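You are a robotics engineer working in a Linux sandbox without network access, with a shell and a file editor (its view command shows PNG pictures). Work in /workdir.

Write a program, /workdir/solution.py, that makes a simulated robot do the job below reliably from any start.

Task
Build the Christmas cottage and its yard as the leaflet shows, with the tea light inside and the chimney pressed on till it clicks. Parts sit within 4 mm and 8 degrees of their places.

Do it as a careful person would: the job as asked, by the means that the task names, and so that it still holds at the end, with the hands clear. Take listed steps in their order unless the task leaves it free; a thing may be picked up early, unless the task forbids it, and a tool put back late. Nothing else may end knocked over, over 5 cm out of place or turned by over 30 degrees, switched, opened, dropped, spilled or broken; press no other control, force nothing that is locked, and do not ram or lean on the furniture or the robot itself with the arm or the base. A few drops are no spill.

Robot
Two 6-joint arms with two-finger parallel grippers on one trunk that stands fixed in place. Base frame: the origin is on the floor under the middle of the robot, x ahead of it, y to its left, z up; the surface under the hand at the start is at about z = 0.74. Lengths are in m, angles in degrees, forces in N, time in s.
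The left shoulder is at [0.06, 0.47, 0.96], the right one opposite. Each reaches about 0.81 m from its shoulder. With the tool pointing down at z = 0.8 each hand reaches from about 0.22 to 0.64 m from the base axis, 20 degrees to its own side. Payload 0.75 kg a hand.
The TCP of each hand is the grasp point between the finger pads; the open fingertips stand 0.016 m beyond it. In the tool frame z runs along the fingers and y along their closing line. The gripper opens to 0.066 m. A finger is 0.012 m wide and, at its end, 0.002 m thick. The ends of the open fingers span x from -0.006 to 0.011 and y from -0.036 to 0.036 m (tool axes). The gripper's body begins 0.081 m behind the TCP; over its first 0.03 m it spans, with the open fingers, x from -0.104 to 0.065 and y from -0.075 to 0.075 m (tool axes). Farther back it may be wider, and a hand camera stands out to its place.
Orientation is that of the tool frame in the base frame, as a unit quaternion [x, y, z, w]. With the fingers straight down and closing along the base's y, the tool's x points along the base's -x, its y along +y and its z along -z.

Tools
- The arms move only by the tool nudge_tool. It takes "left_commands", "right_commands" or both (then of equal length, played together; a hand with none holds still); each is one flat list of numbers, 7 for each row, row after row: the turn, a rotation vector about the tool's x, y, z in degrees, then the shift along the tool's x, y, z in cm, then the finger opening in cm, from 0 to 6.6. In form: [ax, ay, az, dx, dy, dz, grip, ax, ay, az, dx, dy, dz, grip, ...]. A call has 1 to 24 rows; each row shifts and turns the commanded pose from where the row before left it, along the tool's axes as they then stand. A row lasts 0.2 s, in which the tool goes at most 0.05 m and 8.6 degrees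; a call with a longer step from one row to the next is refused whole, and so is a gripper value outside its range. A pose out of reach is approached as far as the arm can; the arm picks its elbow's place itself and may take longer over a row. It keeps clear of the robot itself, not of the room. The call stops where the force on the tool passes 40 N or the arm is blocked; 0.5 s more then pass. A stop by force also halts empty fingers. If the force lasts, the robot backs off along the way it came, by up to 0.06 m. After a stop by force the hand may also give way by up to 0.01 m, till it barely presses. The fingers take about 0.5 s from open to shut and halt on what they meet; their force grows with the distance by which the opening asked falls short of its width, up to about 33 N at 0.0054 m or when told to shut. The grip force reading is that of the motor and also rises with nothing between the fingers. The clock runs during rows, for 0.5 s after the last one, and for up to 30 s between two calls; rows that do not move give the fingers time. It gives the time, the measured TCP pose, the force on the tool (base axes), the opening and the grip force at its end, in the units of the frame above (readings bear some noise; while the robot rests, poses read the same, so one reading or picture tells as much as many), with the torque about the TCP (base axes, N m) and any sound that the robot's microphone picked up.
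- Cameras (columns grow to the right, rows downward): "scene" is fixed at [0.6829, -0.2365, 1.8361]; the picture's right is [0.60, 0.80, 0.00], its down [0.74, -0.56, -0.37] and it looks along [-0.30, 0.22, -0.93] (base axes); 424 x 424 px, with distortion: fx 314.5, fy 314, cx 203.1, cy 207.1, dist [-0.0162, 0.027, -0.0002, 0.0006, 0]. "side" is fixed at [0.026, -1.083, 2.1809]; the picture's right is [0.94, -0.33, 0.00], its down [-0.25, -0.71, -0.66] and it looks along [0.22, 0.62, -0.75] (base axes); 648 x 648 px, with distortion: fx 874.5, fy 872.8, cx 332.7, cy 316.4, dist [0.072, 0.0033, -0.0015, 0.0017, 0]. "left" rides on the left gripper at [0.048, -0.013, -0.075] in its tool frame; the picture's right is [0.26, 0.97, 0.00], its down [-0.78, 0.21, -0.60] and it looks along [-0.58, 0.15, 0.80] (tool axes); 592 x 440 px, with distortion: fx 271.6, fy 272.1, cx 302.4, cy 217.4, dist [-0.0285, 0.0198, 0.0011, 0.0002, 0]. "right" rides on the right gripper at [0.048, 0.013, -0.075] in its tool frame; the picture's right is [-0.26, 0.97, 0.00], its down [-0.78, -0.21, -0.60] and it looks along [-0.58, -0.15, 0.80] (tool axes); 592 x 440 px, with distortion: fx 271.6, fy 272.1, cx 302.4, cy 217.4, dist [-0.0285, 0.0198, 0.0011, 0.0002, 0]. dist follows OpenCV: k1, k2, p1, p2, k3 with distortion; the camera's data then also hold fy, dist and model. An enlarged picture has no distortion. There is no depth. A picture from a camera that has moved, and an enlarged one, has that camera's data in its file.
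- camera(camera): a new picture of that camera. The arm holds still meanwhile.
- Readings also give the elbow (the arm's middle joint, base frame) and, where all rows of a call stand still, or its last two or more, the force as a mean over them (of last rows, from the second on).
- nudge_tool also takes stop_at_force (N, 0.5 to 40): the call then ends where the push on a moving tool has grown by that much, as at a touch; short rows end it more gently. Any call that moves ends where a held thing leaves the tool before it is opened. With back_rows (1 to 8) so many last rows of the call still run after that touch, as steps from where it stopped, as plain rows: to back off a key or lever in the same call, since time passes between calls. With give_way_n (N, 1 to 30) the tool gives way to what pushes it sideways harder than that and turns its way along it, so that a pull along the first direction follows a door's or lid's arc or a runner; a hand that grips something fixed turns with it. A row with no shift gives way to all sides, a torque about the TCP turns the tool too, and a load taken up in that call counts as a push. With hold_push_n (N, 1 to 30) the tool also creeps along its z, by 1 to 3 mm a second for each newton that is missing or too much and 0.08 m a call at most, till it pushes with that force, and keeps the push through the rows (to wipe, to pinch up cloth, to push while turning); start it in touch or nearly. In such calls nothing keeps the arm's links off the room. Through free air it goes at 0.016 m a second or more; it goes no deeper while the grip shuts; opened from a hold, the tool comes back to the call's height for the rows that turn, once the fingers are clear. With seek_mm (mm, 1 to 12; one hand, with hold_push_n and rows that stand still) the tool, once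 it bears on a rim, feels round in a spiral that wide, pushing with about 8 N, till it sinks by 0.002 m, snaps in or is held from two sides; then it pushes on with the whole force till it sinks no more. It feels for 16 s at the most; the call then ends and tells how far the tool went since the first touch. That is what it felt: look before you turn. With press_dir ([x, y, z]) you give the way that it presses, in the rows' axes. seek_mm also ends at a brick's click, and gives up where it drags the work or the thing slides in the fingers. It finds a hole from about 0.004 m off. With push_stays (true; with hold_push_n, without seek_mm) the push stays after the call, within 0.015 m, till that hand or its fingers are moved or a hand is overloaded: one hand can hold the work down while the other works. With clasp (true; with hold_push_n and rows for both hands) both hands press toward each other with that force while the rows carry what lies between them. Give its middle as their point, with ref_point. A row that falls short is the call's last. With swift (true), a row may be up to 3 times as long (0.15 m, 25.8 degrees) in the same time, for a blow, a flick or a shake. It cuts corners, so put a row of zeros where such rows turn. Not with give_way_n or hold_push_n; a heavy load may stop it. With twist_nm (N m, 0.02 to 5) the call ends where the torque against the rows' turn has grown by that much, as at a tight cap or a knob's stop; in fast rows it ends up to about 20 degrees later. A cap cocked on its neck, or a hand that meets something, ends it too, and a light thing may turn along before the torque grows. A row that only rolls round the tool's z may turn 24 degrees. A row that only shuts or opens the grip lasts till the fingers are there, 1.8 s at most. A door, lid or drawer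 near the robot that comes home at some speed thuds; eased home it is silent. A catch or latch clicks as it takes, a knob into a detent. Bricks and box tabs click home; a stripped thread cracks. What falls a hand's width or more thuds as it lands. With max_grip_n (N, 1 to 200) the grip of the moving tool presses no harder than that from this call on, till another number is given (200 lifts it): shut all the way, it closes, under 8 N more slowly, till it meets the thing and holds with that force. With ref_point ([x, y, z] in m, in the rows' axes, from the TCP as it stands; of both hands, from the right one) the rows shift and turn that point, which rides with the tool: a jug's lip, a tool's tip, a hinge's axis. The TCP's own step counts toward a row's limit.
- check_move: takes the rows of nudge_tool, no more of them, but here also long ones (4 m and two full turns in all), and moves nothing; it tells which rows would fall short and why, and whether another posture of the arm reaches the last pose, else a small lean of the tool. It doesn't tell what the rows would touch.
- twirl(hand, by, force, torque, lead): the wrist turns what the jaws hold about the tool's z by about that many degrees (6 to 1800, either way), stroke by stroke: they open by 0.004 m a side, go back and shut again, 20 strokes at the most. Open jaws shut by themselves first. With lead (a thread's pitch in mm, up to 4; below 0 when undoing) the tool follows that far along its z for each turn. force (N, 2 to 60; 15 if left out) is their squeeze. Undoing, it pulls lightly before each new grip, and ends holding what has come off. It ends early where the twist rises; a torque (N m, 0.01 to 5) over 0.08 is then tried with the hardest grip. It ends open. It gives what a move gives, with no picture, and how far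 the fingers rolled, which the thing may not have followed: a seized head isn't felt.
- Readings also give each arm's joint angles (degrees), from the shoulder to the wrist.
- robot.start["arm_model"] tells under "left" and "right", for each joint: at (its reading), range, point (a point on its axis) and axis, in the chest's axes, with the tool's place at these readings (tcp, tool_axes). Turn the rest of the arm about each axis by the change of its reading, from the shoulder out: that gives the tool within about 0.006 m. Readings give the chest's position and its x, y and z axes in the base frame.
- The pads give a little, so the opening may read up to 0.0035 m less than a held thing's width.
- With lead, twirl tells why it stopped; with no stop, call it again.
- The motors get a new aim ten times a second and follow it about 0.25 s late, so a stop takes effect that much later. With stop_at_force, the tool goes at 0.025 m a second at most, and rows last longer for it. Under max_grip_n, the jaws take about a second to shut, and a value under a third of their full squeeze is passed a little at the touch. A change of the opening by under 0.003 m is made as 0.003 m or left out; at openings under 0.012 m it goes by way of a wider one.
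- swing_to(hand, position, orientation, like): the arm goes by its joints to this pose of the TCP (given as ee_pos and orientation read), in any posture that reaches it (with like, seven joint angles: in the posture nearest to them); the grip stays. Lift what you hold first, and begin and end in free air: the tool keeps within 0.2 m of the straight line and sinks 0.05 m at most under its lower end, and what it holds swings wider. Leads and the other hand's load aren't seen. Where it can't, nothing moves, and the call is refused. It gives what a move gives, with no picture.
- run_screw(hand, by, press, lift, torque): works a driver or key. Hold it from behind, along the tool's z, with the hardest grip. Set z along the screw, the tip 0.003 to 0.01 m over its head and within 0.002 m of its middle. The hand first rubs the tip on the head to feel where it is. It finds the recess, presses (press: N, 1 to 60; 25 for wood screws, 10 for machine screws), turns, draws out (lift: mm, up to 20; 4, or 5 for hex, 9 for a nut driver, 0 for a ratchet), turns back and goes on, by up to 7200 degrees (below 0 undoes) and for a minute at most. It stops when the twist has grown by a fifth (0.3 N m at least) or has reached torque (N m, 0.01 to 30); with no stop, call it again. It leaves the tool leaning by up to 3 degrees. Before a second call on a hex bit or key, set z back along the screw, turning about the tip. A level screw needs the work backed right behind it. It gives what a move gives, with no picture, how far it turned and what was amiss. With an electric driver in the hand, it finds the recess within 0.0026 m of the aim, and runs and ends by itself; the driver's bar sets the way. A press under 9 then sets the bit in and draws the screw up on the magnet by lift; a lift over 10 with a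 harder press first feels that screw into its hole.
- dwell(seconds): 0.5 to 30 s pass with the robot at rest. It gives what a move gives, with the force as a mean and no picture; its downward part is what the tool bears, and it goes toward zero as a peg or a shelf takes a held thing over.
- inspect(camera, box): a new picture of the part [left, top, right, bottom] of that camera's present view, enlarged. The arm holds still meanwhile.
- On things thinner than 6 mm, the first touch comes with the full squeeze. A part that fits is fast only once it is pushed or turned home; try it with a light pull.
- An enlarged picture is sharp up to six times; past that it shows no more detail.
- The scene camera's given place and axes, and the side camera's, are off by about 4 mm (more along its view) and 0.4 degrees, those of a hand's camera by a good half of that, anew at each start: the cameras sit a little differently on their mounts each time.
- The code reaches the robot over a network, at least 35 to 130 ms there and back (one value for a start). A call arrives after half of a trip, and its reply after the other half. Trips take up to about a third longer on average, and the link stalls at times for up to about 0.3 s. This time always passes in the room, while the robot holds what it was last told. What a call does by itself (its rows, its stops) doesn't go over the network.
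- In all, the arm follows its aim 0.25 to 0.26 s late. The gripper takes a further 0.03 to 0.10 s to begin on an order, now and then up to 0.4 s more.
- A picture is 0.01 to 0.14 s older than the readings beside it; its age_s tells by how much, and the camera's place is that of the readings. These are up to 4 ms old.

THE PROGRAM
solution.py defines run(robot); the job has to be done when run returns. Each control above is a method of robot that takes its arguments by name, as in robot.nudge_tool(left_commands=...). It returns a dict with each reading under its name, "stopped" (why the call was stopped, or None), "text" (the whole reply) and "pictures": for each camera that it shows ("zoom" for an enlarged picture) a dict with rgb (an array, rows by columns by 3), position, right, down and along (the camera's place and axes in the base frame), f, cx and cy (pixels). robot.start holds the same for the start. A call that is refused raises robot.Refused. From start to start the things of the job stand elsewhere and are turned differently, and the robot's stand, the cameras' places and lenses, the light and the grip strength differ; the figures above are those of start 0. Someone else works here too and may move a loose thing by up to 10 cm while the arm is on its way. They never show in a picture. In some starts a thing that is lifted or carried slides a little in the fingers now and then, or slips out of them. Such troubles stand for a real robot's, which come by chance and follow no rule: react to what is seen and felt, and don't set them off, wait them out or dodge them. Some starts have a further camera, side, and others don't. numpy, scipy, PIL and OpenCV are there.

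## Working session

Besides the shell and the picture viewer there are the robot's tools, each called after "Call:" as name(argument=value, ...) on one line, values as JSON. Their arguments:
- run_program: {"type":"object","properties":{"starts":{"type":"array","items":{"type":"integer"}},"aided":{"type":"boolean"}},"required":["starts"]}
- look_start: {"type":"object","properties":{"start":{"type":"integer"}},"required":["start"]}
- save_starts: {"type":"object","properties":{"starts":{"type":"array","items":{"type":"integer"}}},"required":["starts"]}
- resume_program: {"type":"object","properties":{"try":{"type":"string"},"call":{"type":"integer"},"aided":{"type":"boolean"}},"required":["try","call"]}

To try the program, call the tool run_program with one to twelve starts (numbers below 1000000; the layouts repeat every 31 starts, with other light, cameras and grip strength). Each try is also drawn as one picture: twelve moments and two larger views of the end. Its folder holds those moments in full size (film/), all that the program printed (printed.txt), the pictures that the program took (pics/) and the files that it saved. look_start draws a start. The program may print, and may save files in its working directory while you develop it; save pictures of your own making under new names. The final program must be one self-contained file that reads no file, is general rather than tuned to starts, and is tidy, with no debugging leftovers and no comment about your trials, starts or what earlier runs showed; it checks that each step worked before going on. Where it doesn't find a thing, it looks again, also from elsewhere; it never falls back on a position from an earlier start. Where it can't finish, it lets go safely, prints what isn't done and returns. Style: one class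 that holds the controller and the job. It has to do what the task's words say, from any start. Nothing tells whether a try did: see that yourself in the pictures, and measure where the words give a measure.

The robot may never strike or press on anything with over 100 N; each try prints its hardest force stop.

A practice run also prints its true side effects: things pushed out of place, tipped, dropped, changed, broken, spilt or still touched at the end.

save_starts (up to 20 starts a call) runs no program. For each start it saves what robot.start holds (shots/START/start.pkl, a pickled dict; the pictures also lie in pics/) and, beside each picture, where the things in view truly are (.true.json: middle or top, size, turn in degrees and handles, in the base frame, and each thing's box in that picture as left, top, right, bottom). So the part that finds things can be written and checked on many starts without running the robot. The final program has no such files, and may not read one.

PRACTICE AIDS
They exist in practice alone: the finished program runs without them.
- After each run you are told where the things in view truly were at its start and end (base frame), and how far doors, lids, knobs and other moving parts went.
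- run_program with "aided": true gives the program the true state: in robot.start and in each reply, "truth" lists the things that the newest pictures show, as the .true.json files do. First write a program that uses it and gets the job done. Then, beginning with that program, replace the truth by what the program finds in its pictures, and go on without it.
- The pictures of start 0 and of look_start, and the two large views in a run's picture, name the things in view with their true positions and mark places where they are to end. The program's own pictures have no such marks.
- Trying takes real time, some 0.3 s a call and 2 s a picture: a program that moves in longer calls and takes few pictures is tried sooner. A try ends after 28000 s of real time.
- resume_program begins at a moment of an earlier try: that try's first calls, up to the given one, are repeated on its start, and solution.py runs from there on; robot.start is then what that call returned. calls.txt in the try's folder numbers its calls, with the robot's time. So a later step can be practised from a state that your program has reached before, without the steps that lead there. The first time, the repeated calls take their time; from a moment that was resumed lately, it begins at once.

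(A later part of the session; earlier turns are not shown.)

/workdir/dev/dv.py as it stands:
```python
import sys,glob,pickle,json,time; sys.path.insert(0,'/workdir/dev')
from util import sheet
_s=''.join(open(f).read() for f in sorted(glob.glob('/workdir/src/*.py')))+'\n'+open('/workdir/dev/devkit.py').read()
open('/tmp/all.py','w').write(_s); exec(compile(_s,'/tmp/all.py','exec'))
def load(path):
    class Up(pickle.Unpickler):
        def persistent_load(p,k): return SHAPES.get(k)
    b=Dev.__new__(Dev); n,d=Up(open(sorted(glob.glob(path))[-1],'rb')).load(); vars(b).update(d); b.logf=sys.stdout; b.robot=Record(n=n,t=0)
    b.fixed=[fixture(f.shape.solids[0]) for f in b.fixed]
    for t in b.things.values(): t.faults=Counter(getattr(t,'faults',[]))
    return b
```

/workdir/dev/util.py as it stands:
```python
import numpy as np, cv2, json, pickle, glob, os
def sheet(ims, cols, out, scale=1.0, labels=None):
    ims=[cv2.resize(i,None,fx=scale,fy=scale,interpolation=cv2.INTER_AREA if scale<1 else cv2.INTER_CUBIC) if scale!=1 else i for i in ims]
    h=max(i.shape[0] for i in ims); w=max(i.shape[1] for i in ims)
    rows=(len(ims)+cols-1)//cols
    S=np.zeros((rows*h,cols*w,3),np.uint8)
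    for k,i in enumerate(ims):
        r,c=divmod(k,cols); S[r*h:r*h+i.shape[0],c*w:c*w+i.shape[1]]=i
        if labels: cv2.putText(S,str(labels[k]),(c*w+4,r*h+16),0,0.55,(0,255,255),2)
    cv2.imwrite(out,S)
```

View /workdir/runs/048_start121/film.png

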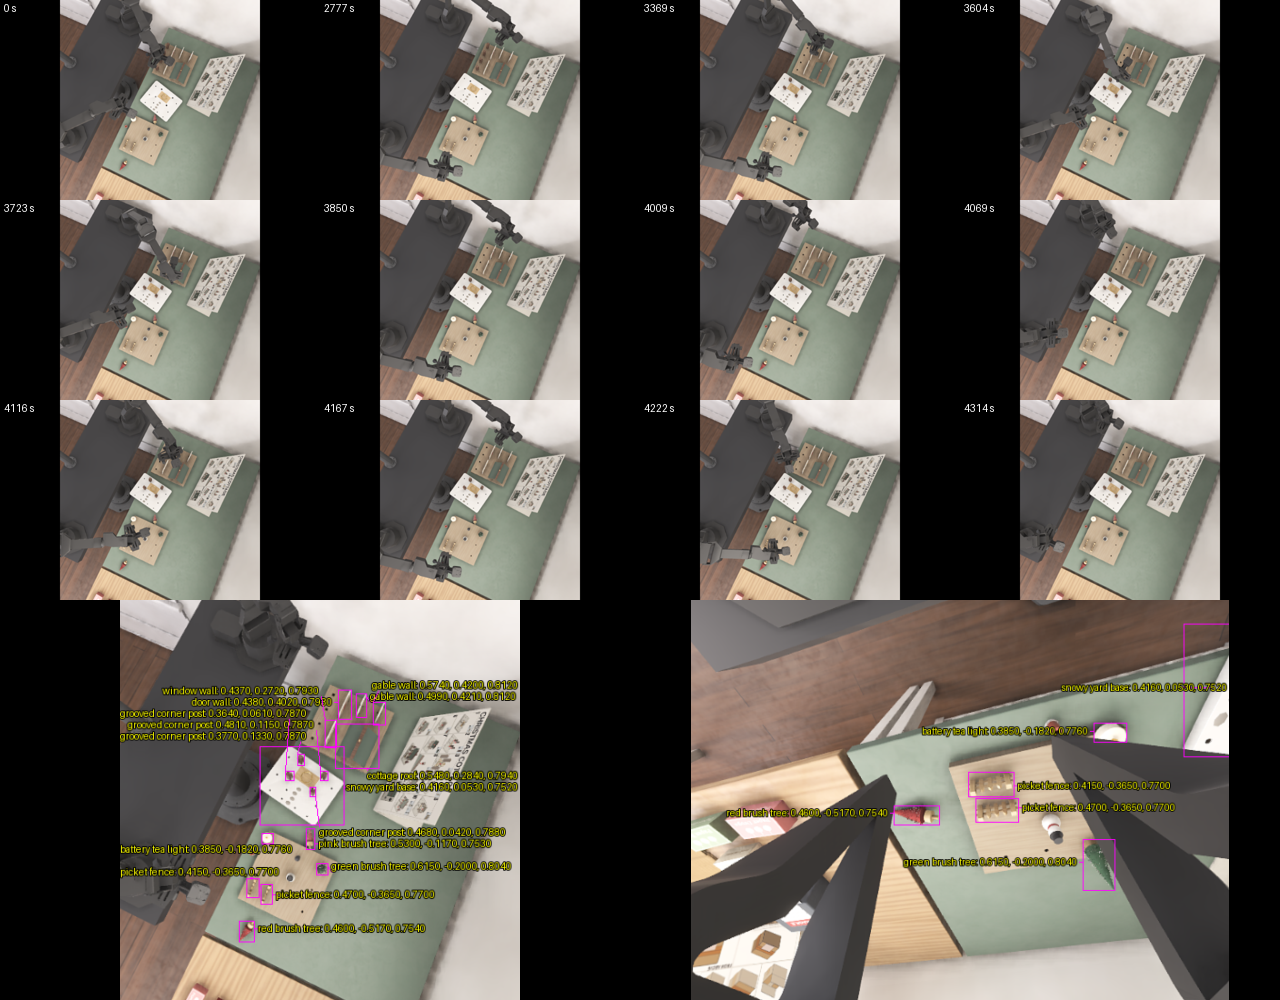

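```bash
cd /workdir; awk 'NR%60==1' runs/048_start121/calls.txt | cut -c1-140; cat dev/tape.py; ls runs/048_start121/pics | head -12; cat dev/show
```

```text
1 0.1 s camera
61 142.5 s nudge_tool
121 247.8 s camera
181 413.0 s nudge_tool
241 526.4 s camera
301 638.5 s inspect
361 742.6 s inspect
421 873.8 s camera
481 981.9 s nudge_tool
541 1094.3 s camera
601 1232.4 s inspect
661 1340.4 s inspect
721 1455.7 s camera
781 1580.2 s inspect
841 1692.1 s nudge_tool
901 1806.5 s inspect
961 1913.7 s camera
1021 2025.8 s nudge_tool
1081 2155.8 s camera
1141 2263.9 s inspect
1201 2374.9 s nudge_tool
1261 2477.9 s nudge_tool
1321 2582.8 s nudge_tool
1381 2685.7 s nudge_tool
1441 2797.3 s camera
1501 2891.2 s nudge_tool
1561 2976.0 s nudge_tool
1621 3066.0 s nudge_tool
1681 3161.9 s camera
1741 3274.0 s nudge_tool
1801 3369.2 s inspect
1861 3486.5 s camera
1921 3594.0 s nudge_tool
1981 3696.1 s camera
2041 3796.4 s inspect
2101 3903.3 s camera
2161 4009.2 s inspect
2221 4116.0 s inspect
2281 4221.3 s nudge_tool
# replays the survey of a run from its saved pictures
from dv import *
import os
LENS={'left':pose(turn(np.array([-31.25,-24.0,72.45])*DEG),np.array([48.7,-12.65,-74.1])*MM),'right':pose(turn(np.array([-25.67,-33.4,100.8])*DEG),np.array([48.05,12.57,-75.8])*MM)}
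def pic(f):
    d=json.load(open(f[:-3]+'json')); d['rgb']=cv2.imread(f)[...,::-1]; return d
class End(Exception): pass
class Tape:
    class Refused(Exception): pass
    def __init__(s,d):
        fs=sorted(glob.glob(d+'/pics/*.png'),key=lambda f:int(os.path.basename(f).split('_')[0]))
        s.files=[f for f in fs if '/000_' not in f]; s.start=dict(s.reading(),pictures={h:pic(d+'/pics/000_%s.png'%h) for h in SIDE})
    def reading(s):
        r={'text':'','stopped':None}
        for h in SIDE:
            t=view_of(pic(next(f for f in s.files if f.endswith(h+'.png')))).pose@inverse(LENS[h])
            r.update({h+'_ee_pos':t[:3,3],h+'_orientation':Rotation.from_matrix(t[:3,:3]).as_quat(),h+'_opening':.066})
        return r
    def give(s,k):
        if not s.files[0].endswith(k+'.png'): raise End()
        return {'pictures':{k:pic(s.files.pop(0))}}
    def camera(s,camera): return s.give(camera)
    def inspect(s,camera,box): return s.give('zoom')
class Taped(Dev):
    def outlook(s,index):
        if [f.split('_')[-1][:-4] for f in s.robot.r.files[:5]]!=['scene','zoom','zoom','left','right']: raise End()
        Builder.read(s,s.robot.r.reading()); s.log('OUTLOOK',index); s.shots=[s.overview(),*map(s.shoot,SIDE)]; return s.shots
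    def save(s,n): pass
def taped(d,cls=Taped):
    w='/tmp/tape/'+os.path.basename(d); os.makedirs(w,exist_ok=True); os.chdir(w); return cls(Tape(d))
def tapes(): return [d for d in sorted(glob.glob('/workdir/runs/*')) if all(os.path.exists(d+'/pics/'+f) for f in('000_left.png','003_scene.png','008_scene.png','012_right.png'))]
if __name__=='__main__':
    b=taped(glob.glob('/workdir/runs/'+sys.argv[1])[0]); b.logf=sys.stdout
    try: b.survey()
    except (End,Trouble) as e: print(repr(e))
000_left.json
000_left.png
000_right.json
000_right.png
000_scene.json
000_scene.png
000_side.json
000_side.png
001_left.json
001_left.png
002_right.json
002_right.png
#!/usr/bin/env python3
# usage: show OUT COLS HEIGHT file...
import sys,cv2,numpy as np
out,cols,h=sys.argv[1],int(sys.argv[2]),int(sys.argv[3])
ims=[cv2.imread(f) for f in sys.argv[4:]]
ims=[cv2.resize(i,None,fx=h/i.shape[0],fy=h/i.shape[0],interpolation=cv2.INTER_AREA)[:h] for i in ims]
ims=[np.pad(i,((0,h-i.shape[0]),(0,2),(0,0))) for i in ims]
rows=[np.hstack(ims[i:i+cols]) for i in range(0,len(ims),cols)]
w=max(r.shape[1] for r in rows)
cv2.imwrite(out,np.vstack([np.pad(r,((0,2),(0,w-r.shape[1]),(0,0))) for r in rows]))
```

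```bash
cd /workdir; export OMP_NUM_THREADS=1; ls runs/048_start121/pics/*.png | sed 's/.*\///' | sort -n | head -60 | tr '\n' ' '; cd runs/048_start121/pics; /workdir/dev/show /workdir/v/a.png 4 330 $(ls *.png | sort -n | sed -n '7,22p')
```

```text
000_left.png 000_right.png 000_scene.png 000_side.png 001_left.png 002_right.png 003_scene.png 004_zoom.png 005_zoom.png 008_scene.png 009_zoom.png 010_zoom.png 011_left.png 012_right.png 016_scene.png 017_zoom.png 018_zoom.png 019_left.png 020_right.png 024_scene.png 025_zoom.png 026_zoom.png 027_left.png 028_right.png 031_right.png 032_zoom.png 035_right.png 036_zoom.png 037_scene.png 038_zoom.png 042_right.png 043_zoom.png 046_right.png 047_zoom.png 048_scene.png 049_zoom.png 053_right.png 054_zoom.png 058_right.png 059_zoom.png 060_scene.png 061_zoom.png 065_scene.png 066_zoom.png 067_zoom.png 068_left.png 069_right.png 073_scene.png 074_zoom.png 075_zoom.png 076_left.png 077_right.png 081_left.png 082_zoom.png 084_left.png 085_zoom.png 087_scene.png 088_zoom.png 092_scene.png 093_zoom.png 
```

View /workdir/v/a.png

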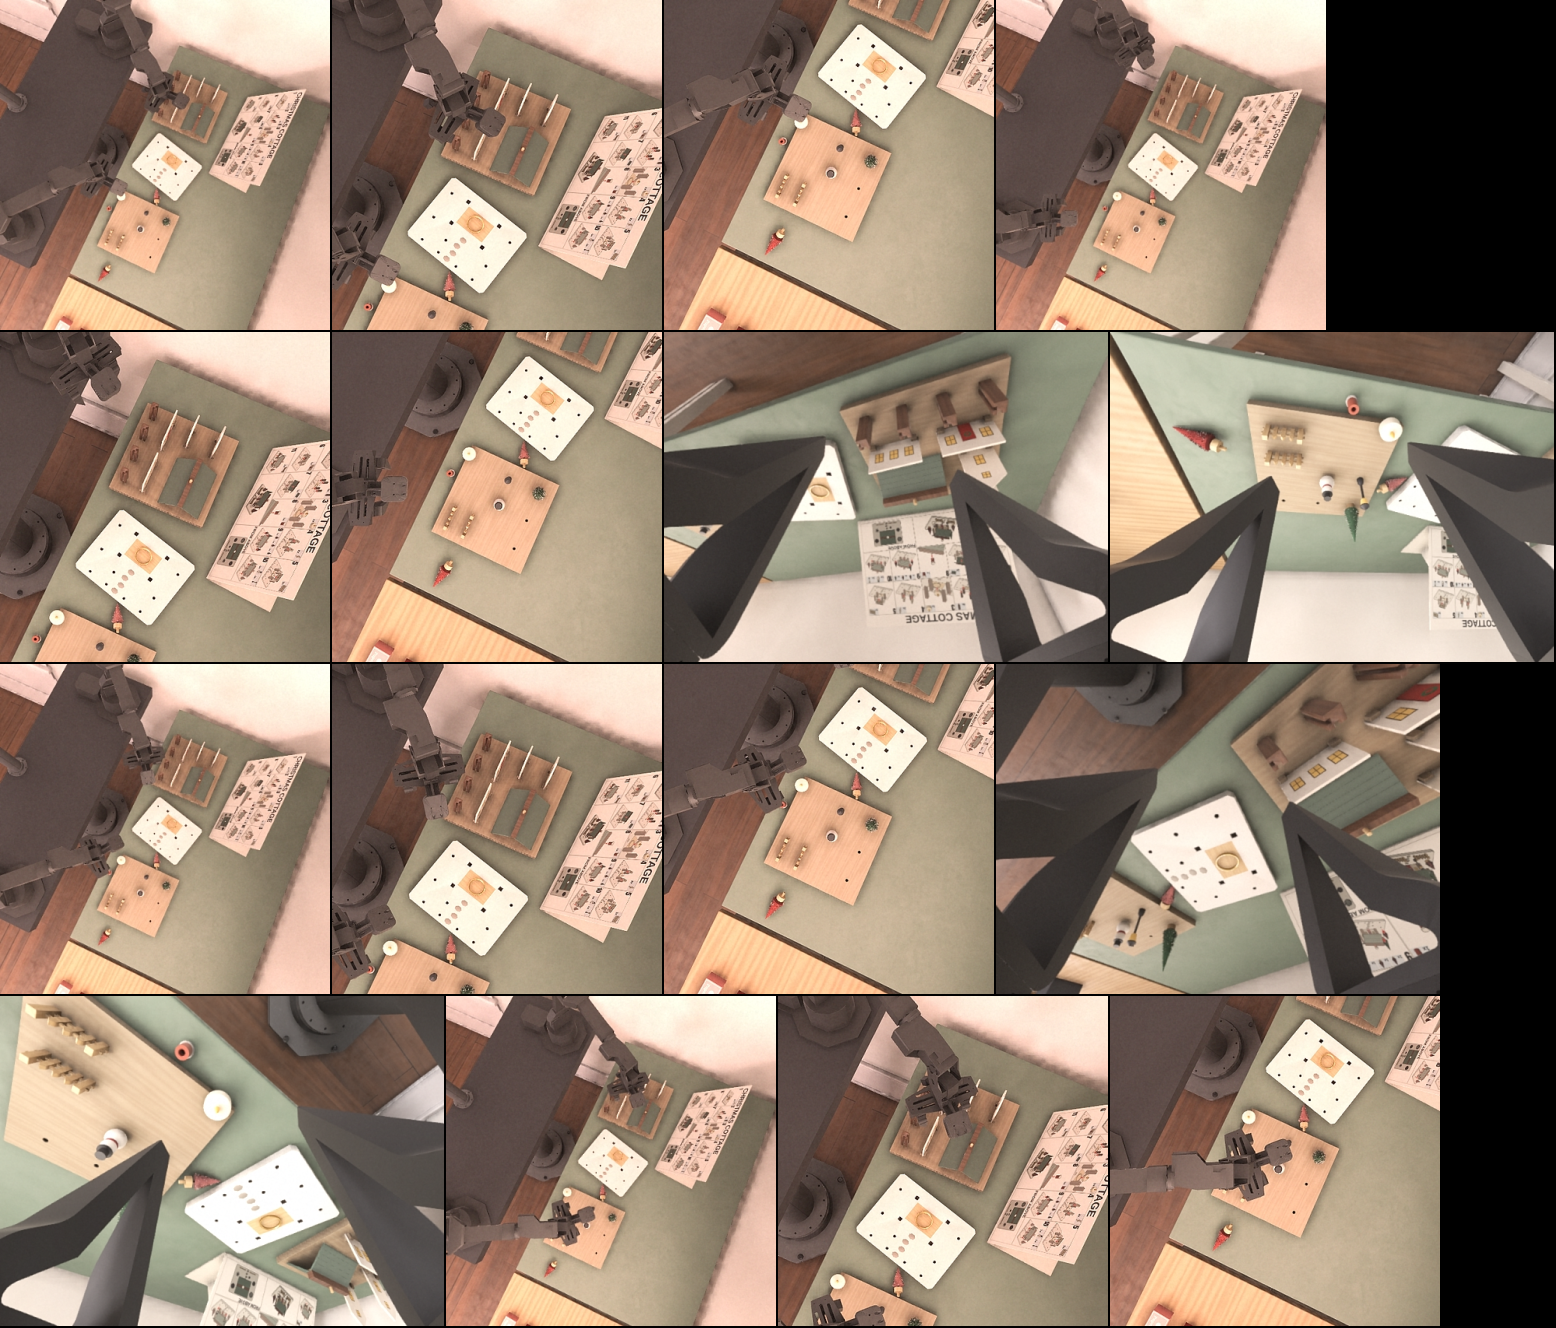

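```bash
cd /workdir; cat src/c_vision.py
```

```text
# ---------------------------------------------------------------- seeing

def view_of(picture):
    """A picture with its camera's data. The pose's axes are right, down and along."""
    left, _, right = np.linalg.svd(np.array([picture["right"], picture["down"], picture["along"]]).T)
    return Record(rgb=np.asarray(picture["rgb"], np.float32), pose=pose(left @ right, picture["position"]),
                  focal=np.array([picture["f"], picture.get("fy", picture["f"])]),
                  centre=np.array([picture["cx"], picture["cy"]]), dist=np.array(picture["dist"]) if "dist" in picture else None,
                  size=np.array(np.shape(picture["rgb"])[1::-1]), hands=[])


def project(view, points):
    local = (points - view.pose[:3, 3]) @ view.pose[:3, :3]
    plane = local[..., :2] / np.maximum(local[..., 2:], 1e-4)
    if view.dist is not None:
        k1, k2, p1, p2, k3 = view.dist
        x, y = plane[..., 0], plane[..., 1]
        r = np.minimum(x * x + y * y, 2.5)
        gain = 1 + r * (k1 + r * (k2 + r * k3))
        plane = np.stack([x * gain + 2 * p1 * x * y + p2 * (r + 2 * x * x),
                          y * gain + 2 * p2 * x * y + p1 * (r + 2 * y * y)], -1)
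    return plane * view.focal + view.centre


def in_view(view, pixels, border=2):
    return np.all((pixels >= border) & (pixels <= view.size - 1 - border), -1)


def colours_at(image, pixels):
    """Interpolated colours at an array of pixels with at least two leading dimensions."""
    rows = np.ascontiguousarray(np.clip(pixels, -9, 9999).reshape(len(pixels), -1, 2), np.float32)
    return cv2.remap(image, rows, None, cv2.INTER_LINEAR,
                     borderMode=cv2.BORDER_REPLICATE).reshape(pixels.shape[:-1] + image.shape[2:])


def cast(things, eye, rays):
    """How far each ray goes, and the material that it meets (-1 for none)."""
    depth, material = np.full(len(rays), np.inf), np.full(len(rays), -1)
    for item in things:
        toward = carry(item.pose, item.shape.middle) - eye
        passing = np.flatnonzero(toward @ toward - (rays @ toward) ** 2 < (item.shape.radius + 0.003) ** 2)
        if not len(passing):
            continue
        origin, local = carry(inverse(item.pose), eye), rays[passing] @ item.pose[:3, :3]
        toward = item.shape.middles - origin
        near = (toward ** 2).sum(1)[:, None] - (toward @ local.T) ** 2 < item.shape.radii[:, None] ** 2
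        for index in np.flatnonzero(near.any(1)):
            body, chosen = item.shape.solids[index], passing[near[index]]
            slope = body.planes[:, :3] @ local[near[index]].T
            reach = -(body.planes[:, :3] @ origin + body.planes[:, 3])[:, None] / np.where(np.abs(slope) < 1e-9, 1e-9, slope)
            enter = np.where(slope < 0, reach, -np.inf).max(0)
            leave = np.where(slope >= 0, reach, np.inf).min(0)
            hit = (enter < leave) & (enter > 0) & (enter < depth[chosen])
            depth[chosen[hit]], material[chosen[hit]] = enter[hit], body.material
    return depth, material


def outline(view, things, targets, spacing=4.0):
    """Points on the targets' visible edges, with the colours to be expected on their two sides."""
    eye, found = view.pose[:3, 3], []
    for index, item in enumerate(targets):
        model = item.shape
        sight = carry(inverse(item.pose), eye) - model.points
        front = [(face * sight).sum(1) > 0 for face in model.faces]
        seen = model.length * norm(np.cross(model.along, unit(sight))) * view.focal[0] / norm(sight)
        keep = (front[0] != front[1]) & (model.lot * spacing < seen)
        found.append(np.c_[carry(item.pose, model.points[keep]), model.along[keep] @ item.pose[:3, :3].T,
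                           model.material[keep], np.full(keep.sum(), index)])
    found = np.vstack(found)
    found = found[in_view(view, project(view, found[:, :3]), 4) & ((found[:, :3] - eye) @ view.pose[:3, 2] > 0.02)]
    points, own = found[:, :3], found[:, 6].astype(int)
    distance, rays = norm(points - eye), unit(points - eye)
    across = unit(np.cross(rays, found[:, 3:6]))
    step = 1.2 / view.focal[0] * across
    depth, material = cast(things + view.hands, eye, unit(np.vstack([rays + count * step for count in (-1, 1, -3, 3, 0)])))
    depth, material = depth.reshape(5, -1), material.reshape(5, -1)
    expected, unknown = PALETTE[material[:2]], material[:2] <= 0
    sampled = unknown | (np.sort(material[:2].T)[:, None] == ALIKE).all(2).any(1)
    if sampled.any():
        expected[sampled] = colours_at(view.rgb, project(view, eye + rays + [-6 * step, 6 * step]))[sampled]
    contrast = np.log(expected[1] + 20) - np.log(expected[0] + 20)
    below = project(view, points - 0.01 * Z)
    side, top = colours_at(view.rgb, np.array([below, 2 * project(view, points) - below])).sum(2) if len(points) else (0, 0)
    keep = ((material[:2] == own).any(0) & ((material[:4] > 0) | (depth[:4] > distance + 5 * MM)).all(0)
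            & (norm(contrast) > 0.12 + 0.3 * unknown.any(0)) & (depth[4] > distance - 1.5 * MM)
            & ~(np.isin(material[:2], SHADED).any(0) & (side > 0.87 * top)))
    points = points - np.outer(own == MATERIAL["hole"], Z * 1.2 * MM)
    pixel = np.maximum(distance / view.focal[0], np.isin(own, BRISTLY) * MM)
    return Record(points=points[keep], across=across[keep], pixel=pixel[keep], contrast=contrast[keep],
                  step=(expected[1] - expected[0])[keep], owner=found[keep, 7].astype(int), known=~sampled.any(0)[keep])


def edge_slopes(edges, targets, directions):
    """How far the targets' twists take each edge point along a direction of its own."""
    origins = np.array([item.pose[:3, 3] for item in targets])[edges.owner]
    slopes = np.zeros((len(origins), len(targets), 6))
    slopes[np.arange(len(origins)), edges.owner] = np.c_[directions, np.cross(edges.points - origins, directions)]
    return slopes.reshape(len(origins), 6 * len(targets))


def hue_of(colours):
    return colours - colours.mean(-1, keepdims=True)


def agreement(steps, contrast, strictness):
    """The part of each step of colour that goes the way of the contrast, less a share of the rest."""
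    agreeing = (steps * unit(contrast)).sum(-1)
    return agreeing - strictness * np.sqrt(np.maximum((steps ** 2).sum(-1) - agreeing ** 2, 0))


def find_edges(view, edges, reach):
    """For each edge point: how many pixels across it the picture's edge lies, and how sure that is.

    An edge counts if it has the expected contrast, or else, as the light may undo that, the expected change of hue.
    """
    pixels = project(view, edges.points)
    stride = project(view, edges.points + edges.across * edges.pixel[:, None]) - pixels
    sideways = stride[:, ::-1] * [1, -1]
    offsets = np.arange(-np.ceil(reach) - 4, np.ceil(reach) + 4.1, 0.5)
    grid = (pixels[:, None, None] + offsets[:, None, None] * stride[:, None, None]
            + np.array([-1.2, 0, 1.2])[:, None] * sideways[:, None, None])
    profile = colours_at(view.rgb, grid).mean(2)
    slope = 2 * ndimage.gaussian_filter1d(profile, 1.8, axis=1, order=1, mode="nearest")
    relative = slope / (ndimage.gaussian_filter1d(profile, 3, axis=1, mode="nearest") + 20)
    contrast = edges.contrast[:, None]
    hue = hue_of(contrast)
    strength = np.clip([agreement(relative, contrast, 0.4) / (0.14 * norm(contrast)),
                        (agreement(hue_of(relative), hue, 0.4) - 0.004) / (0.14 * norm(hue) + 0.01) * (norm(hue) > 0.05)], 0, 1)
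    rise = np.array([(slope * unit(edges.step)[:, None]).sum(2), norm(slope + hue_of(slope))])
    peak = (rise >= np.roll(rise, 1, 2)) & (rise > np.roll(rise, -1, 2)) & (np.abs(offsets) <= reach)
    share = np.clip(rise / np.maximum((rise * peak).max(2, keepdims=True), 1e-6), 0, 1)
    strength[1] *= 0.7
    merit = peak * strength * np.sqrt(share) * np.exp(-(offsets / reach) ** 2)
    way, rows = merit.max(2).argmax(0), np.arange(len(pixels))
    best = np.clip(merit[way, rows].argmax(1), 1, len(offsets) - 2)
    low, top, high = (rise[way, rows, best + shift] for shift in (-1, 0, 1))
    offset = offsets[best] + 0.25 * np.clip((high - low) / np.maximum(2 * top - low - high, 1e-6), -1, 1)
    return offset, strength[way, rows, best] ** 2 * (merit[way, rows, best] > 0.1) * in_view(view, pixels, 3)


def align(views, others, targets, spread, start, reaches):
    """Twists the targets, within their joint covariance, till their edges lie on the pictures' edges.

    Gives the twists, their new covariance, and for each target how many edge points were to be seen and found.
    """
    stiffness, change = linalg.block_diag(np.linalg.inv(spread), 1 / 0.3 ** 2), np.r_[start, 0]
    for reach in reaches:
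        placed = [moved(item, twisted(item.pose, twist)) for item, twist in zip(targets, change[:-1].reshape(-1, 6))]
        rows = [np.zeros((0, len(change) + 3))]
        for view in views:
            edges = outline(view, others + placed, placed)
            if len(edges.points):
                slopes = edge_slopes(edges, placed, edges.across / edges.pixel[:, None])
                offset, sure = find_edges(view, edges, reach)
                rows.append(np.c_[slopes, np.sign(edges.step.sum(1)), offset + slopes @ change[:-1], sure, edges.owner])
        rows = np.vstack(rows)
        slopes, (offset, sure, owner) = rows[:, :-3], rows[:, -3:].T
        for width in np.geomspace(reach, max(reach / 4, 1.0), 5):
            weight = sure / (1 + ((offset - slopes @ change) / width) ** 2) ** 2 / (1.5 * width) ** 2
            system = slopes.T @ (slopes * weight[:, None]) + stiffness
            change = np.linalg.solve(system, slopes.T @ (weight * offset))
    hits = (sure > 0.1) & (np.abs(offset - slopes @ change) < 1.6)
    seen, found = (np.bincount(owner.astype(int), weights, len(targets)) for weights in (None, hits))
    return Record(change=change[:-1], spread=np.linalg.inv(system)[:-1, :-1], seen=seen, found=found)


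def search(view, others, targets, spread, trials=3000):
    """The targets' twists, within their joint covariance, at which their edges agree best with the picture."""
    edges = outline(view, others + targets, targets)
    if len(edges.points) < 6:
        return np.zeros(len(spread))
    chosen = np.flatnonzero(edges.known | (edges.known.sum() < 40))
    edges = Record(**{name: values[chosen[::len(chosen) // 250 + 1]] for name, values in vars(edges).items()})
    root = np.linalg.cholesky(spread)
    slopes = edge_slopes(edges, targets, edges.across / edges.pixel[:, None]) @ root
    power, axes = np.linalg.eigh(slopes.T @ slopes / len(slopes))
    sizes = np.sqrt(np.maximum(power[-6:], 1e-9))
    axes, pixels = root @ axes[:, -6:] / sizes, project(view, edges.points)
    rates = np.stack([project(view, edges.points + MM * axis) - pixels for axis in np.eye(3)], -1) / MM
    drift = np.stack([edge_slopes(edges, targets, rates[:, row]) @ axes for row in (0, 1)], 1)
    stride = np.einsum("nij,nj->ni", rates, edges.across * edges.pixel[:, None])
    spans, best, step = 3 * sizes, np.zeros((1, 6)), np.inf
    while step > 2 and spans.max() > 3:
        step = 2.0
        while np.prod(2 * (spans // step) + 1) * len(best) > trials:
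            step *= 1.1
        tries = (best[:, None] + lattice(*zip(np.eye(6) * step, (spans // step).astype(int)))).reshape(-1, 6)
        image = np.log(cv2.GaussianBlur(view.rgb, (0, 0), 0.7 * step) + 20)
        places = pixels + (drift @ tries.T).transpose(2, 0, 1)
        rise = colours_at(image, places + 1.2 * step * stride) - colours_at(image, places - 1.2 * step * stride)
        scores = np.clip(agreement(rise, edges.contrast, 0.7) / (0.6 * norm(edges.contrast)), 0, 1).mean(1)
        best = tries[np.argsort(-scores * np.exp(-norm(tries / sizes) ** 2 / 80))[:4]]
        spans = np.minimum(spans, 0.7 * step)
    return axes @ best[0]


def lattice(*steps):
    """All sums of whole multiples of some twists, each given as (twist, greatest multiple)."""
    counts = np.meshgrid(*[np.arange(-count, count + 1) for _, count in steps])
    return sum(count.reshape(-1, 1) * np.asarray(twist) for count, (twist, _) in zip(counts, steps))


def spread_of(shift, angle):
    """A covariance, from millimetres and degrees (each one number or one for each axis)."""
    return np.diag(np.r_[np.ones(3) * shift * MM, np.ones(3) * angle * DEG] ** 2)


# ---------------------------------------------------------------- finding things by their colours

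HUE_AXES = np.array([[0.333, 0.333, 0.333], [0.707, 0, -0.707], [-0.408, 0.816, -0.408]], np.float32)
BEARINGS = unit(Rotation.create_group("I").apply([0.3, 0.15, 1]))


def evidence(view, things, step=2):
    """For each material: how much better it explains each pixel than the known things do, from -1 to 1.

    White may look grey in the shade. Pine has about the boards' colour; on them it shows by being lighter and
    warmer than what is round it.
    """
    pixels = np.stack(np.meshgrid(*[np.arange(0.0, size, step) for size in view.size]), -1)
    lens = np.array([[view.focal[0], 0, view.centre[0]], [0, view.focal[1], view.centre[1]], [0, 0, 1]])
    plane = cv2.undistortPoints(pixels.reshape(-1, 1, 2), lens, view.dist)[:, 0]
    depth, material = (values.reshape(pixels.shape[:2]) for values in
                       cast(things + view.hands, view.pose[:3, 3], unit(np.c_[plane, np.ones(len(plane))]) @ view.pose[:3, :3].T))
    colour, palette = np.log(cv2.GaussianBlur(view.rgb, (0, 0), 0.8)[::step, ::step] + 20), np.log(PALETTE + 20, dtype=np.float32)
    sample = next((material == index for index in GROUNDS if np.sum(material == index) > 0.1 * np.sum(material > 0)),
                  material >= -1)
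    tints = (colour - palette[material])[sample]
    green = tints @ HUE_AXES[2]                               # the unknown things on the table are all less green than it
    colour, palette = (colour - np.median(tints[green >= np.percentile(green, 75)], axis=0)) @ HUE_AXES.T, palette @ HUE_AXES.T
    light, warmth, verdure = (colour[..., axis, None] - palette[:, axis] for axis in range(3))
    tinge = (warmth ** 2 + verdure ** 2) / (0.025 + 0.15 * norm(palette[:, 1:])) ** 2
    own_light, own_tinge = (np.take_along_axis(values, np.maximum(material, 0)[..., None], -1)[..., 0]
                            for values in (light, tinge))
    plain = (material > 0) * np.exp(-own_tinge / 2 - (own_light / 0.4) ** 2)
    shade = ndimage.gaussian_filter(plain * own_light, 15) / (ndimage.gaussian_filter(plain, 15) + 0.02)
    cost = np.log1p(((light - shade[..., None]) / 0.22) ** 2 + tinge)
    known = np.full(depth.shape, 2.2)
    for index in np.unique(material[material > 0]):
        known = np.where(ndimage.maximum_filter(material == index, 5), np.minimum(known, cost[..., index]), known)
    gain = np.clip(known[..., None] - cost, -1, 1)
    gain[..., WHITES] = np.maximum(gain[..., WHITES], np.minimum(gain[..., [MATERIAL["snow side"]]], 0))
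    gain[cost[..., MATERIAL["hand"]] < known] *= 0.2
    wooden = ndimage.minimum_filter(material == MATERIAL["board"], 5) & (own_tinge < 9)
    if wooden.any():
        glow, blur = colour @ [10, 20, 0], 5 * MM * view.focal[0] / np.median(depth[wooden]) / step
        glow -= ndimage.gaussian_filter(wooden * glow, blur) / (ndimage.gaussian_filter(wooden * 1.0, blur) + 1e-6)
        gain[wooden, MATERIAL["pine"]] = np.clip(glow[wooden] - 0.1, -1, 1)
    return Record(view=view, step=step, gain=gain.astype(np.float16), cost=cost[..., :MATERIAL["table"] + 1].copy(),
                  depth=np.where(ndimage.maximum_filter(material == 0, 7) | (material < 0), 0, depth))


def cells(proof, points):
    """Where points lie in the evidence, and whether they are in plain view there."""
    pixels = project(proof.view, points)
    column, row = np.moveaxis((np.clip(pixels, 0, proof.view.size - 2) / proof.step + 0.5).astype(int), -1, 0)
    return row, column, in_view(proof.view, pixels) & (norm(points - proof.view.pose[:3, 3]) < proof.depth[row, column] + 0.01)


def surface_of(members, most=400):
    """Samples of some things' surface about its middle, in the first one's frame, and from which bearings they show."""
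    members = [moved(member, inverse(members[0].pose) @ member.pose) for member in members]
    rows = np.vstack([np.c_[carry(member.pose, rows[:, :3]), rows[:, 3:6] @ member.pose[:3, :3].T, rows[:, 6]]
                      for member in members for rows in [member.shape.patches]])
    marks = np.cumsum(norm(rows[:, 3:6]) ** 0.5)
    chosen, counts = np.unique(np.searchsorted(marks, np.linspace(0, marks[-1], most)), return_counts=True)
    points, areas = rows[chosen, :3], rows[chosen, 3:6] * (counts / norm(rows[chosen, 3:6]) ** 0.5 * marks[-1] / most)[:, None]
    bare = [(cast(members, eye, unit(points - eye))[0] > norm(points - eye) - 2 * MM) | (areas @ eye < 0) for eye in 2 * BEARINGS]
    middle = np.average(points, 0, norm(areas))
    return Record(middle=middle, points=points - middle, areas=areas, material=rows[chosen, 6].astype(int), bare=np.array(bare))


def fitness(proofs, surface, turns, places, every=1, least=-1):
    """For each pose of a surface: the area that speaks for it less that which speaks against, and all that shows."""
    points = surface.points[::every] @ turns.transpose(0, 2, 1) + places[:, None]
    scores, areas = 0, 0
    for proof in proofs:
        toward = np.einsum("nij,ni->nj", turns, unit(proof.view.pose[:3, 3] - places))
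        row, column, plain = cells(proof, points)
        area = np.maximum(toward @ surface.areas[::every].T, 0) * (plain & surface.bare[(toward @ BEARINGS.T).argmax(1), ::every])
        scores = scores + (area * np.maximum(proof.gain[row, column, surface.material[::every]], least)).sum(1)
        areas = areas + area.sum(1)
    return scores, areas


def mistaken(proofs, model, frame):
    """Whether a tree, were it there, would have another tree's colour."""
    crown, gains = model.patches[np.isin(model.patches[:, 6], BRISTLY)], np.zeros(len(BRISTLY))
    for proof in proofs:
        row, column, plain = cells(proof, carry(frame, crown[:, :3]))
        gains += proof.gain[row[plain], column[plain]][:, BRISTLY].sum(0, dtype=float)
    return gains.any() and BRISTLY[gains.argmax()] != crown[0, 6]


def ground(supports, points):
    """The height of the table or the board under each point."""
    height = np.zeros(points.shape[:-1])
    for item in supports:
        top, local = item.shape.solids[0], carry(inverse(item.pose), points)[..., :2]
        over = np.all((local > top.low[:2]) & (local < top.high[:2]), -1)
        height = np.maximum(height, over * (item.pose[2, 3] + top.high[2]))
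    return height


def likely_poses(proofs, members, supports, region, stances, least):
    """The most likely poses of a thing that rests somewhere in a region, best first, each with its score."""
    random, model, surface = np.random.default_rng(0), members[0].shape, surface_of(members)
    skin = model.skin[np.r_[np.unique((model.skin @ BEARINGS.T).argmax(0)), 0:len(model.skin):len(model.skin) // 30]]
    skin, pace = skin - surface.middle, max(model.radius / 6, 6 * MM)

    def rated(turns, spots, sinks, every=1):
        spots = np.c_[spots, np.zeros(len(spots))]
        points = skin @ turns.transpose(0, 2, 1) + spots[:, None]
        floor = ground(supports, spots)
        spots[:, 2] = (ground(supports, points) - points[..., 2]).max(1) - sinks
        scores, areas = fitness(proofs, surface, turns, spots, every, least)
        perched = np.where(turns[:, 2, 2] > 0.9999, 0.012, spots[:, 2] - floor)
        return spots, scores - 5 * perched * np.abs(scores), scores / (areas + 1e-9)

    grid = np.stack(np.meshgrid(*[np.arange(low, high, pace) for low, high in region], [0], indexing="ij"), -1).squeeze(2)
    grid[..., 2] = ground(supports, grid) + min(-skin[:, 2].min(), 0.025)
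    rough = np.max([fitness(proofs, surface, np.tile(turn(axis * 90 * DEG), (grid.size // 3, 1, 1)), grid.reshape(-1, 3), 8, 0)[0]
                    for axis in (0 * Z, X, Y)], 0)
    rough = ndimage.gaussian_filter(rough.reshape(grid.shape[:2]), 1).ravel()
    found, grid, faint = [], grid.reshape(-1, 3)[:, :2], 0.3 * rough.max()
    for _ in range(10):
        if rough.max() <= faint:
            break
        peak = grid[rough.argmax()]
        rough[norm(grid - peak) < 2.6 * pace] = 0
        turns, sinks = (np.repeat(values, 8, 0) for values in stances)
        spots = peak + random.normal(size=(len(turns), 2)) * pace
        scores = rated(turns, spots, sinks, 4)[1].reshape(-1, 8)
        ranking = np.argsort(-scores.max(1))
        best = np.union1d(ranking[:8], ranking[stances[0][ranking, 2, 2] > 0.9999][:2])
        best, rows = 8 * best + scores[best].argmax(1), 24 * np.arange(len(best))
        for scale in np.geomspace(1.2, 0.12, 9):
            turns, spots, sinks = (np.repeat(values[best], 24, 0) for values in (turns, spots, sinks))
            noise = random.normal(size=(len(turns), 5)) * scale * (np.arange(len(turns)) % 24 > 0)[:, None]
            noise[:, 2:4] *= turns[:, 2:, 2] < 0.9999
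            turns, spots = Rotation.from_rotvec(noise[:, 2:] * 12 * DEG).as_matrix() @ turns, spots + noise[:, :2] * pace
            places, scores, shares = rated(turns, spots, sinks, 2 if scale > 0.4 else 1)
            best = rows + scores.reshape(-1, 24).argmax(1)
        found += [Record(pose=pose(turns[row], places[row] - turns[row] @ surface.middle), score=scores[row], share=shares[row])
                  for row in best]
    return sorted(found, key=lambda option: -option.score)
```

```bash
cd /workdir; export OMP_NUM_THREADS=1; cat dev/dv.py; cat dev/build.py; cd dev; python tape.py 048_start121 2>&1 | cut -c1-220
```

```text
import sys,glob,pickle,json,time; sys.path.insert(0,'/workdir/dev')
from util import sheet
_s=''.join(open(f).read() for f in sorted(glob.glob('/workdir/src/*.py')))+'\n'+open('/workdir/dev/devkit.py').read()
open('/tmp/all.py','w').write(_s); exec(compile(_s,'/tmp/all.py','exec'))
def load(path):
    class Up(pickle.Unpickler):
        def persistent_load(p,k): return SHAPES.get(k)
    b=Dev.__new__(Dev); n,d=Up(open(sorted(glob.glob(path))[-1],'rb')).load(); vars(b).update(d); b.logf=sys.stdout; b.robot=Record(n=n,t=0)
    b.fixed=[fixture(f.shape.solids[0]) for f in b.fixed]
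    for t in b.things.values(): t.faults=Counter(getattr(t,'faults',[]))
    return b
import sys,glob,ast
src=''.join(open(f).read()+'\n'*(f.split('/')[-1][0] in 'efg') for f in sorted(glob.glob('/workdir/src/*.py')))
out='/workdir/solution.py'
if len(sys.argv)>1 and not sys.argv[1].startswith('/'):
    src+='\n'+open('/workdir/dev/devkit.py').read()+'\n'+open('/workdir/dev/'+sys.argv[1]+'.py').read()
else:
    if len(sys.argv)>1: out=sys.argv[1]
    drop={k for n in ast.walk(ast.parse(src)) if isinstance(n,ast.Expr) and isinstance(n.value,ast.Call) and ast.unparse(n.value.func) in('self.log','self.note') for k in range(n.lineno,n.end_lineno+1)}
    src='\n'.join(l for k,l in enumerate(src.split('\n'),1) if k not in drop).rstrip()+'\n\n\ndef run(robot):\n    Builder(robot).work()\n'
open(out,'w').write(src.rstrip()+'\n')
compile(src,'solution.py','exec')
[1 0s]   see#0 l sur 0.6 fing:58/60(1.0) othe:59/62(0.9) 
[2 0s]   see#1 r sur 2.8 fing:62/62(6.6) othe:60/61(6.7) 
[5 0s] OUTLOOK 0
[10 0s] BOARD base 36 0.48 0.46 [807.71 192.09 760.  ] -93.94
[10 0s] BOARD board 36 0.83 0.80 [ 513.57 -296.96  758.  ] -90.25
[10 0s]   see#2 s sur 0.7 boar:253/262(1.8) fenc2:11/22(1.7) 
[10 0s]   see#3 l sur 0.0  
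[10 0s]   see#4 r sur 1.3 ~boar:117/123(14.6) ~snow:11/27(14.6) ~fenc1:26/54(12.6) 
[10 0s] BOARD rack 36 0.92 0.91 [493.93 328.07 758.  ] -89.85
[10 0s]   see#5 s sur 0.9 rack:229/229(0.2) 
[10 0s]   see#6 l sur 2.4 rack:87/96(25.1) 
[10 0s]   see#7 r sur 1.4 ~boar:117/123(12.0) ~snow:11/27(12.0) ~fenc1:26/54(10.0) 
[10 0s] OUTLOOK 1
[15 0s] BOARD base 36 0.93 0.95 [512.2   24.36 760.  ] -14.63
[15 0s]   see#8 s sur 0.4 base:566/576(1.0) 
[15 0s]   see#9 l sur 2.0 base:247/261(2.0) boar:53/59(1.9) ~snow:11/27(1.9) rack:69/69(2.8) 
[15 0s]   see#10 r sur 1.5 base:206/211(15.4) boar:116/119(10.9) rack:26/27(26.0) !snowman:0.40
[15 0s]   see#11 s sur 1.1 base:562/572(0.3) boar:254/264(1.0) fenc2:10/20(1.0) rack:195/195(0.3) 
[15 0s]   see#12 l sur 0.8 base:247/261(0.1) boar:53/59(0.1) rack:69/69(0.1) !snowman:0.45
[15 0s]   see#13 r sur 0.9 base:205/210(0.2) boar:116/118(0.2) rack:27/29(0.1) !snowman:0.40
[15 0s] OUTLOOK 2
[20 0s]   see#14 s sur 0.6 base:557/572(0.1) boar:190/201(0.2) rack:173/173(0.1) 
[20 0s]   see#15 l sur 2.0 base:136/142(1.2) rack:79/88(1.5) 
[20 0s]   see#16 r sur 1.0 base:60/67(2.8) boar:119/128(2.2) !snowman:0.26
```

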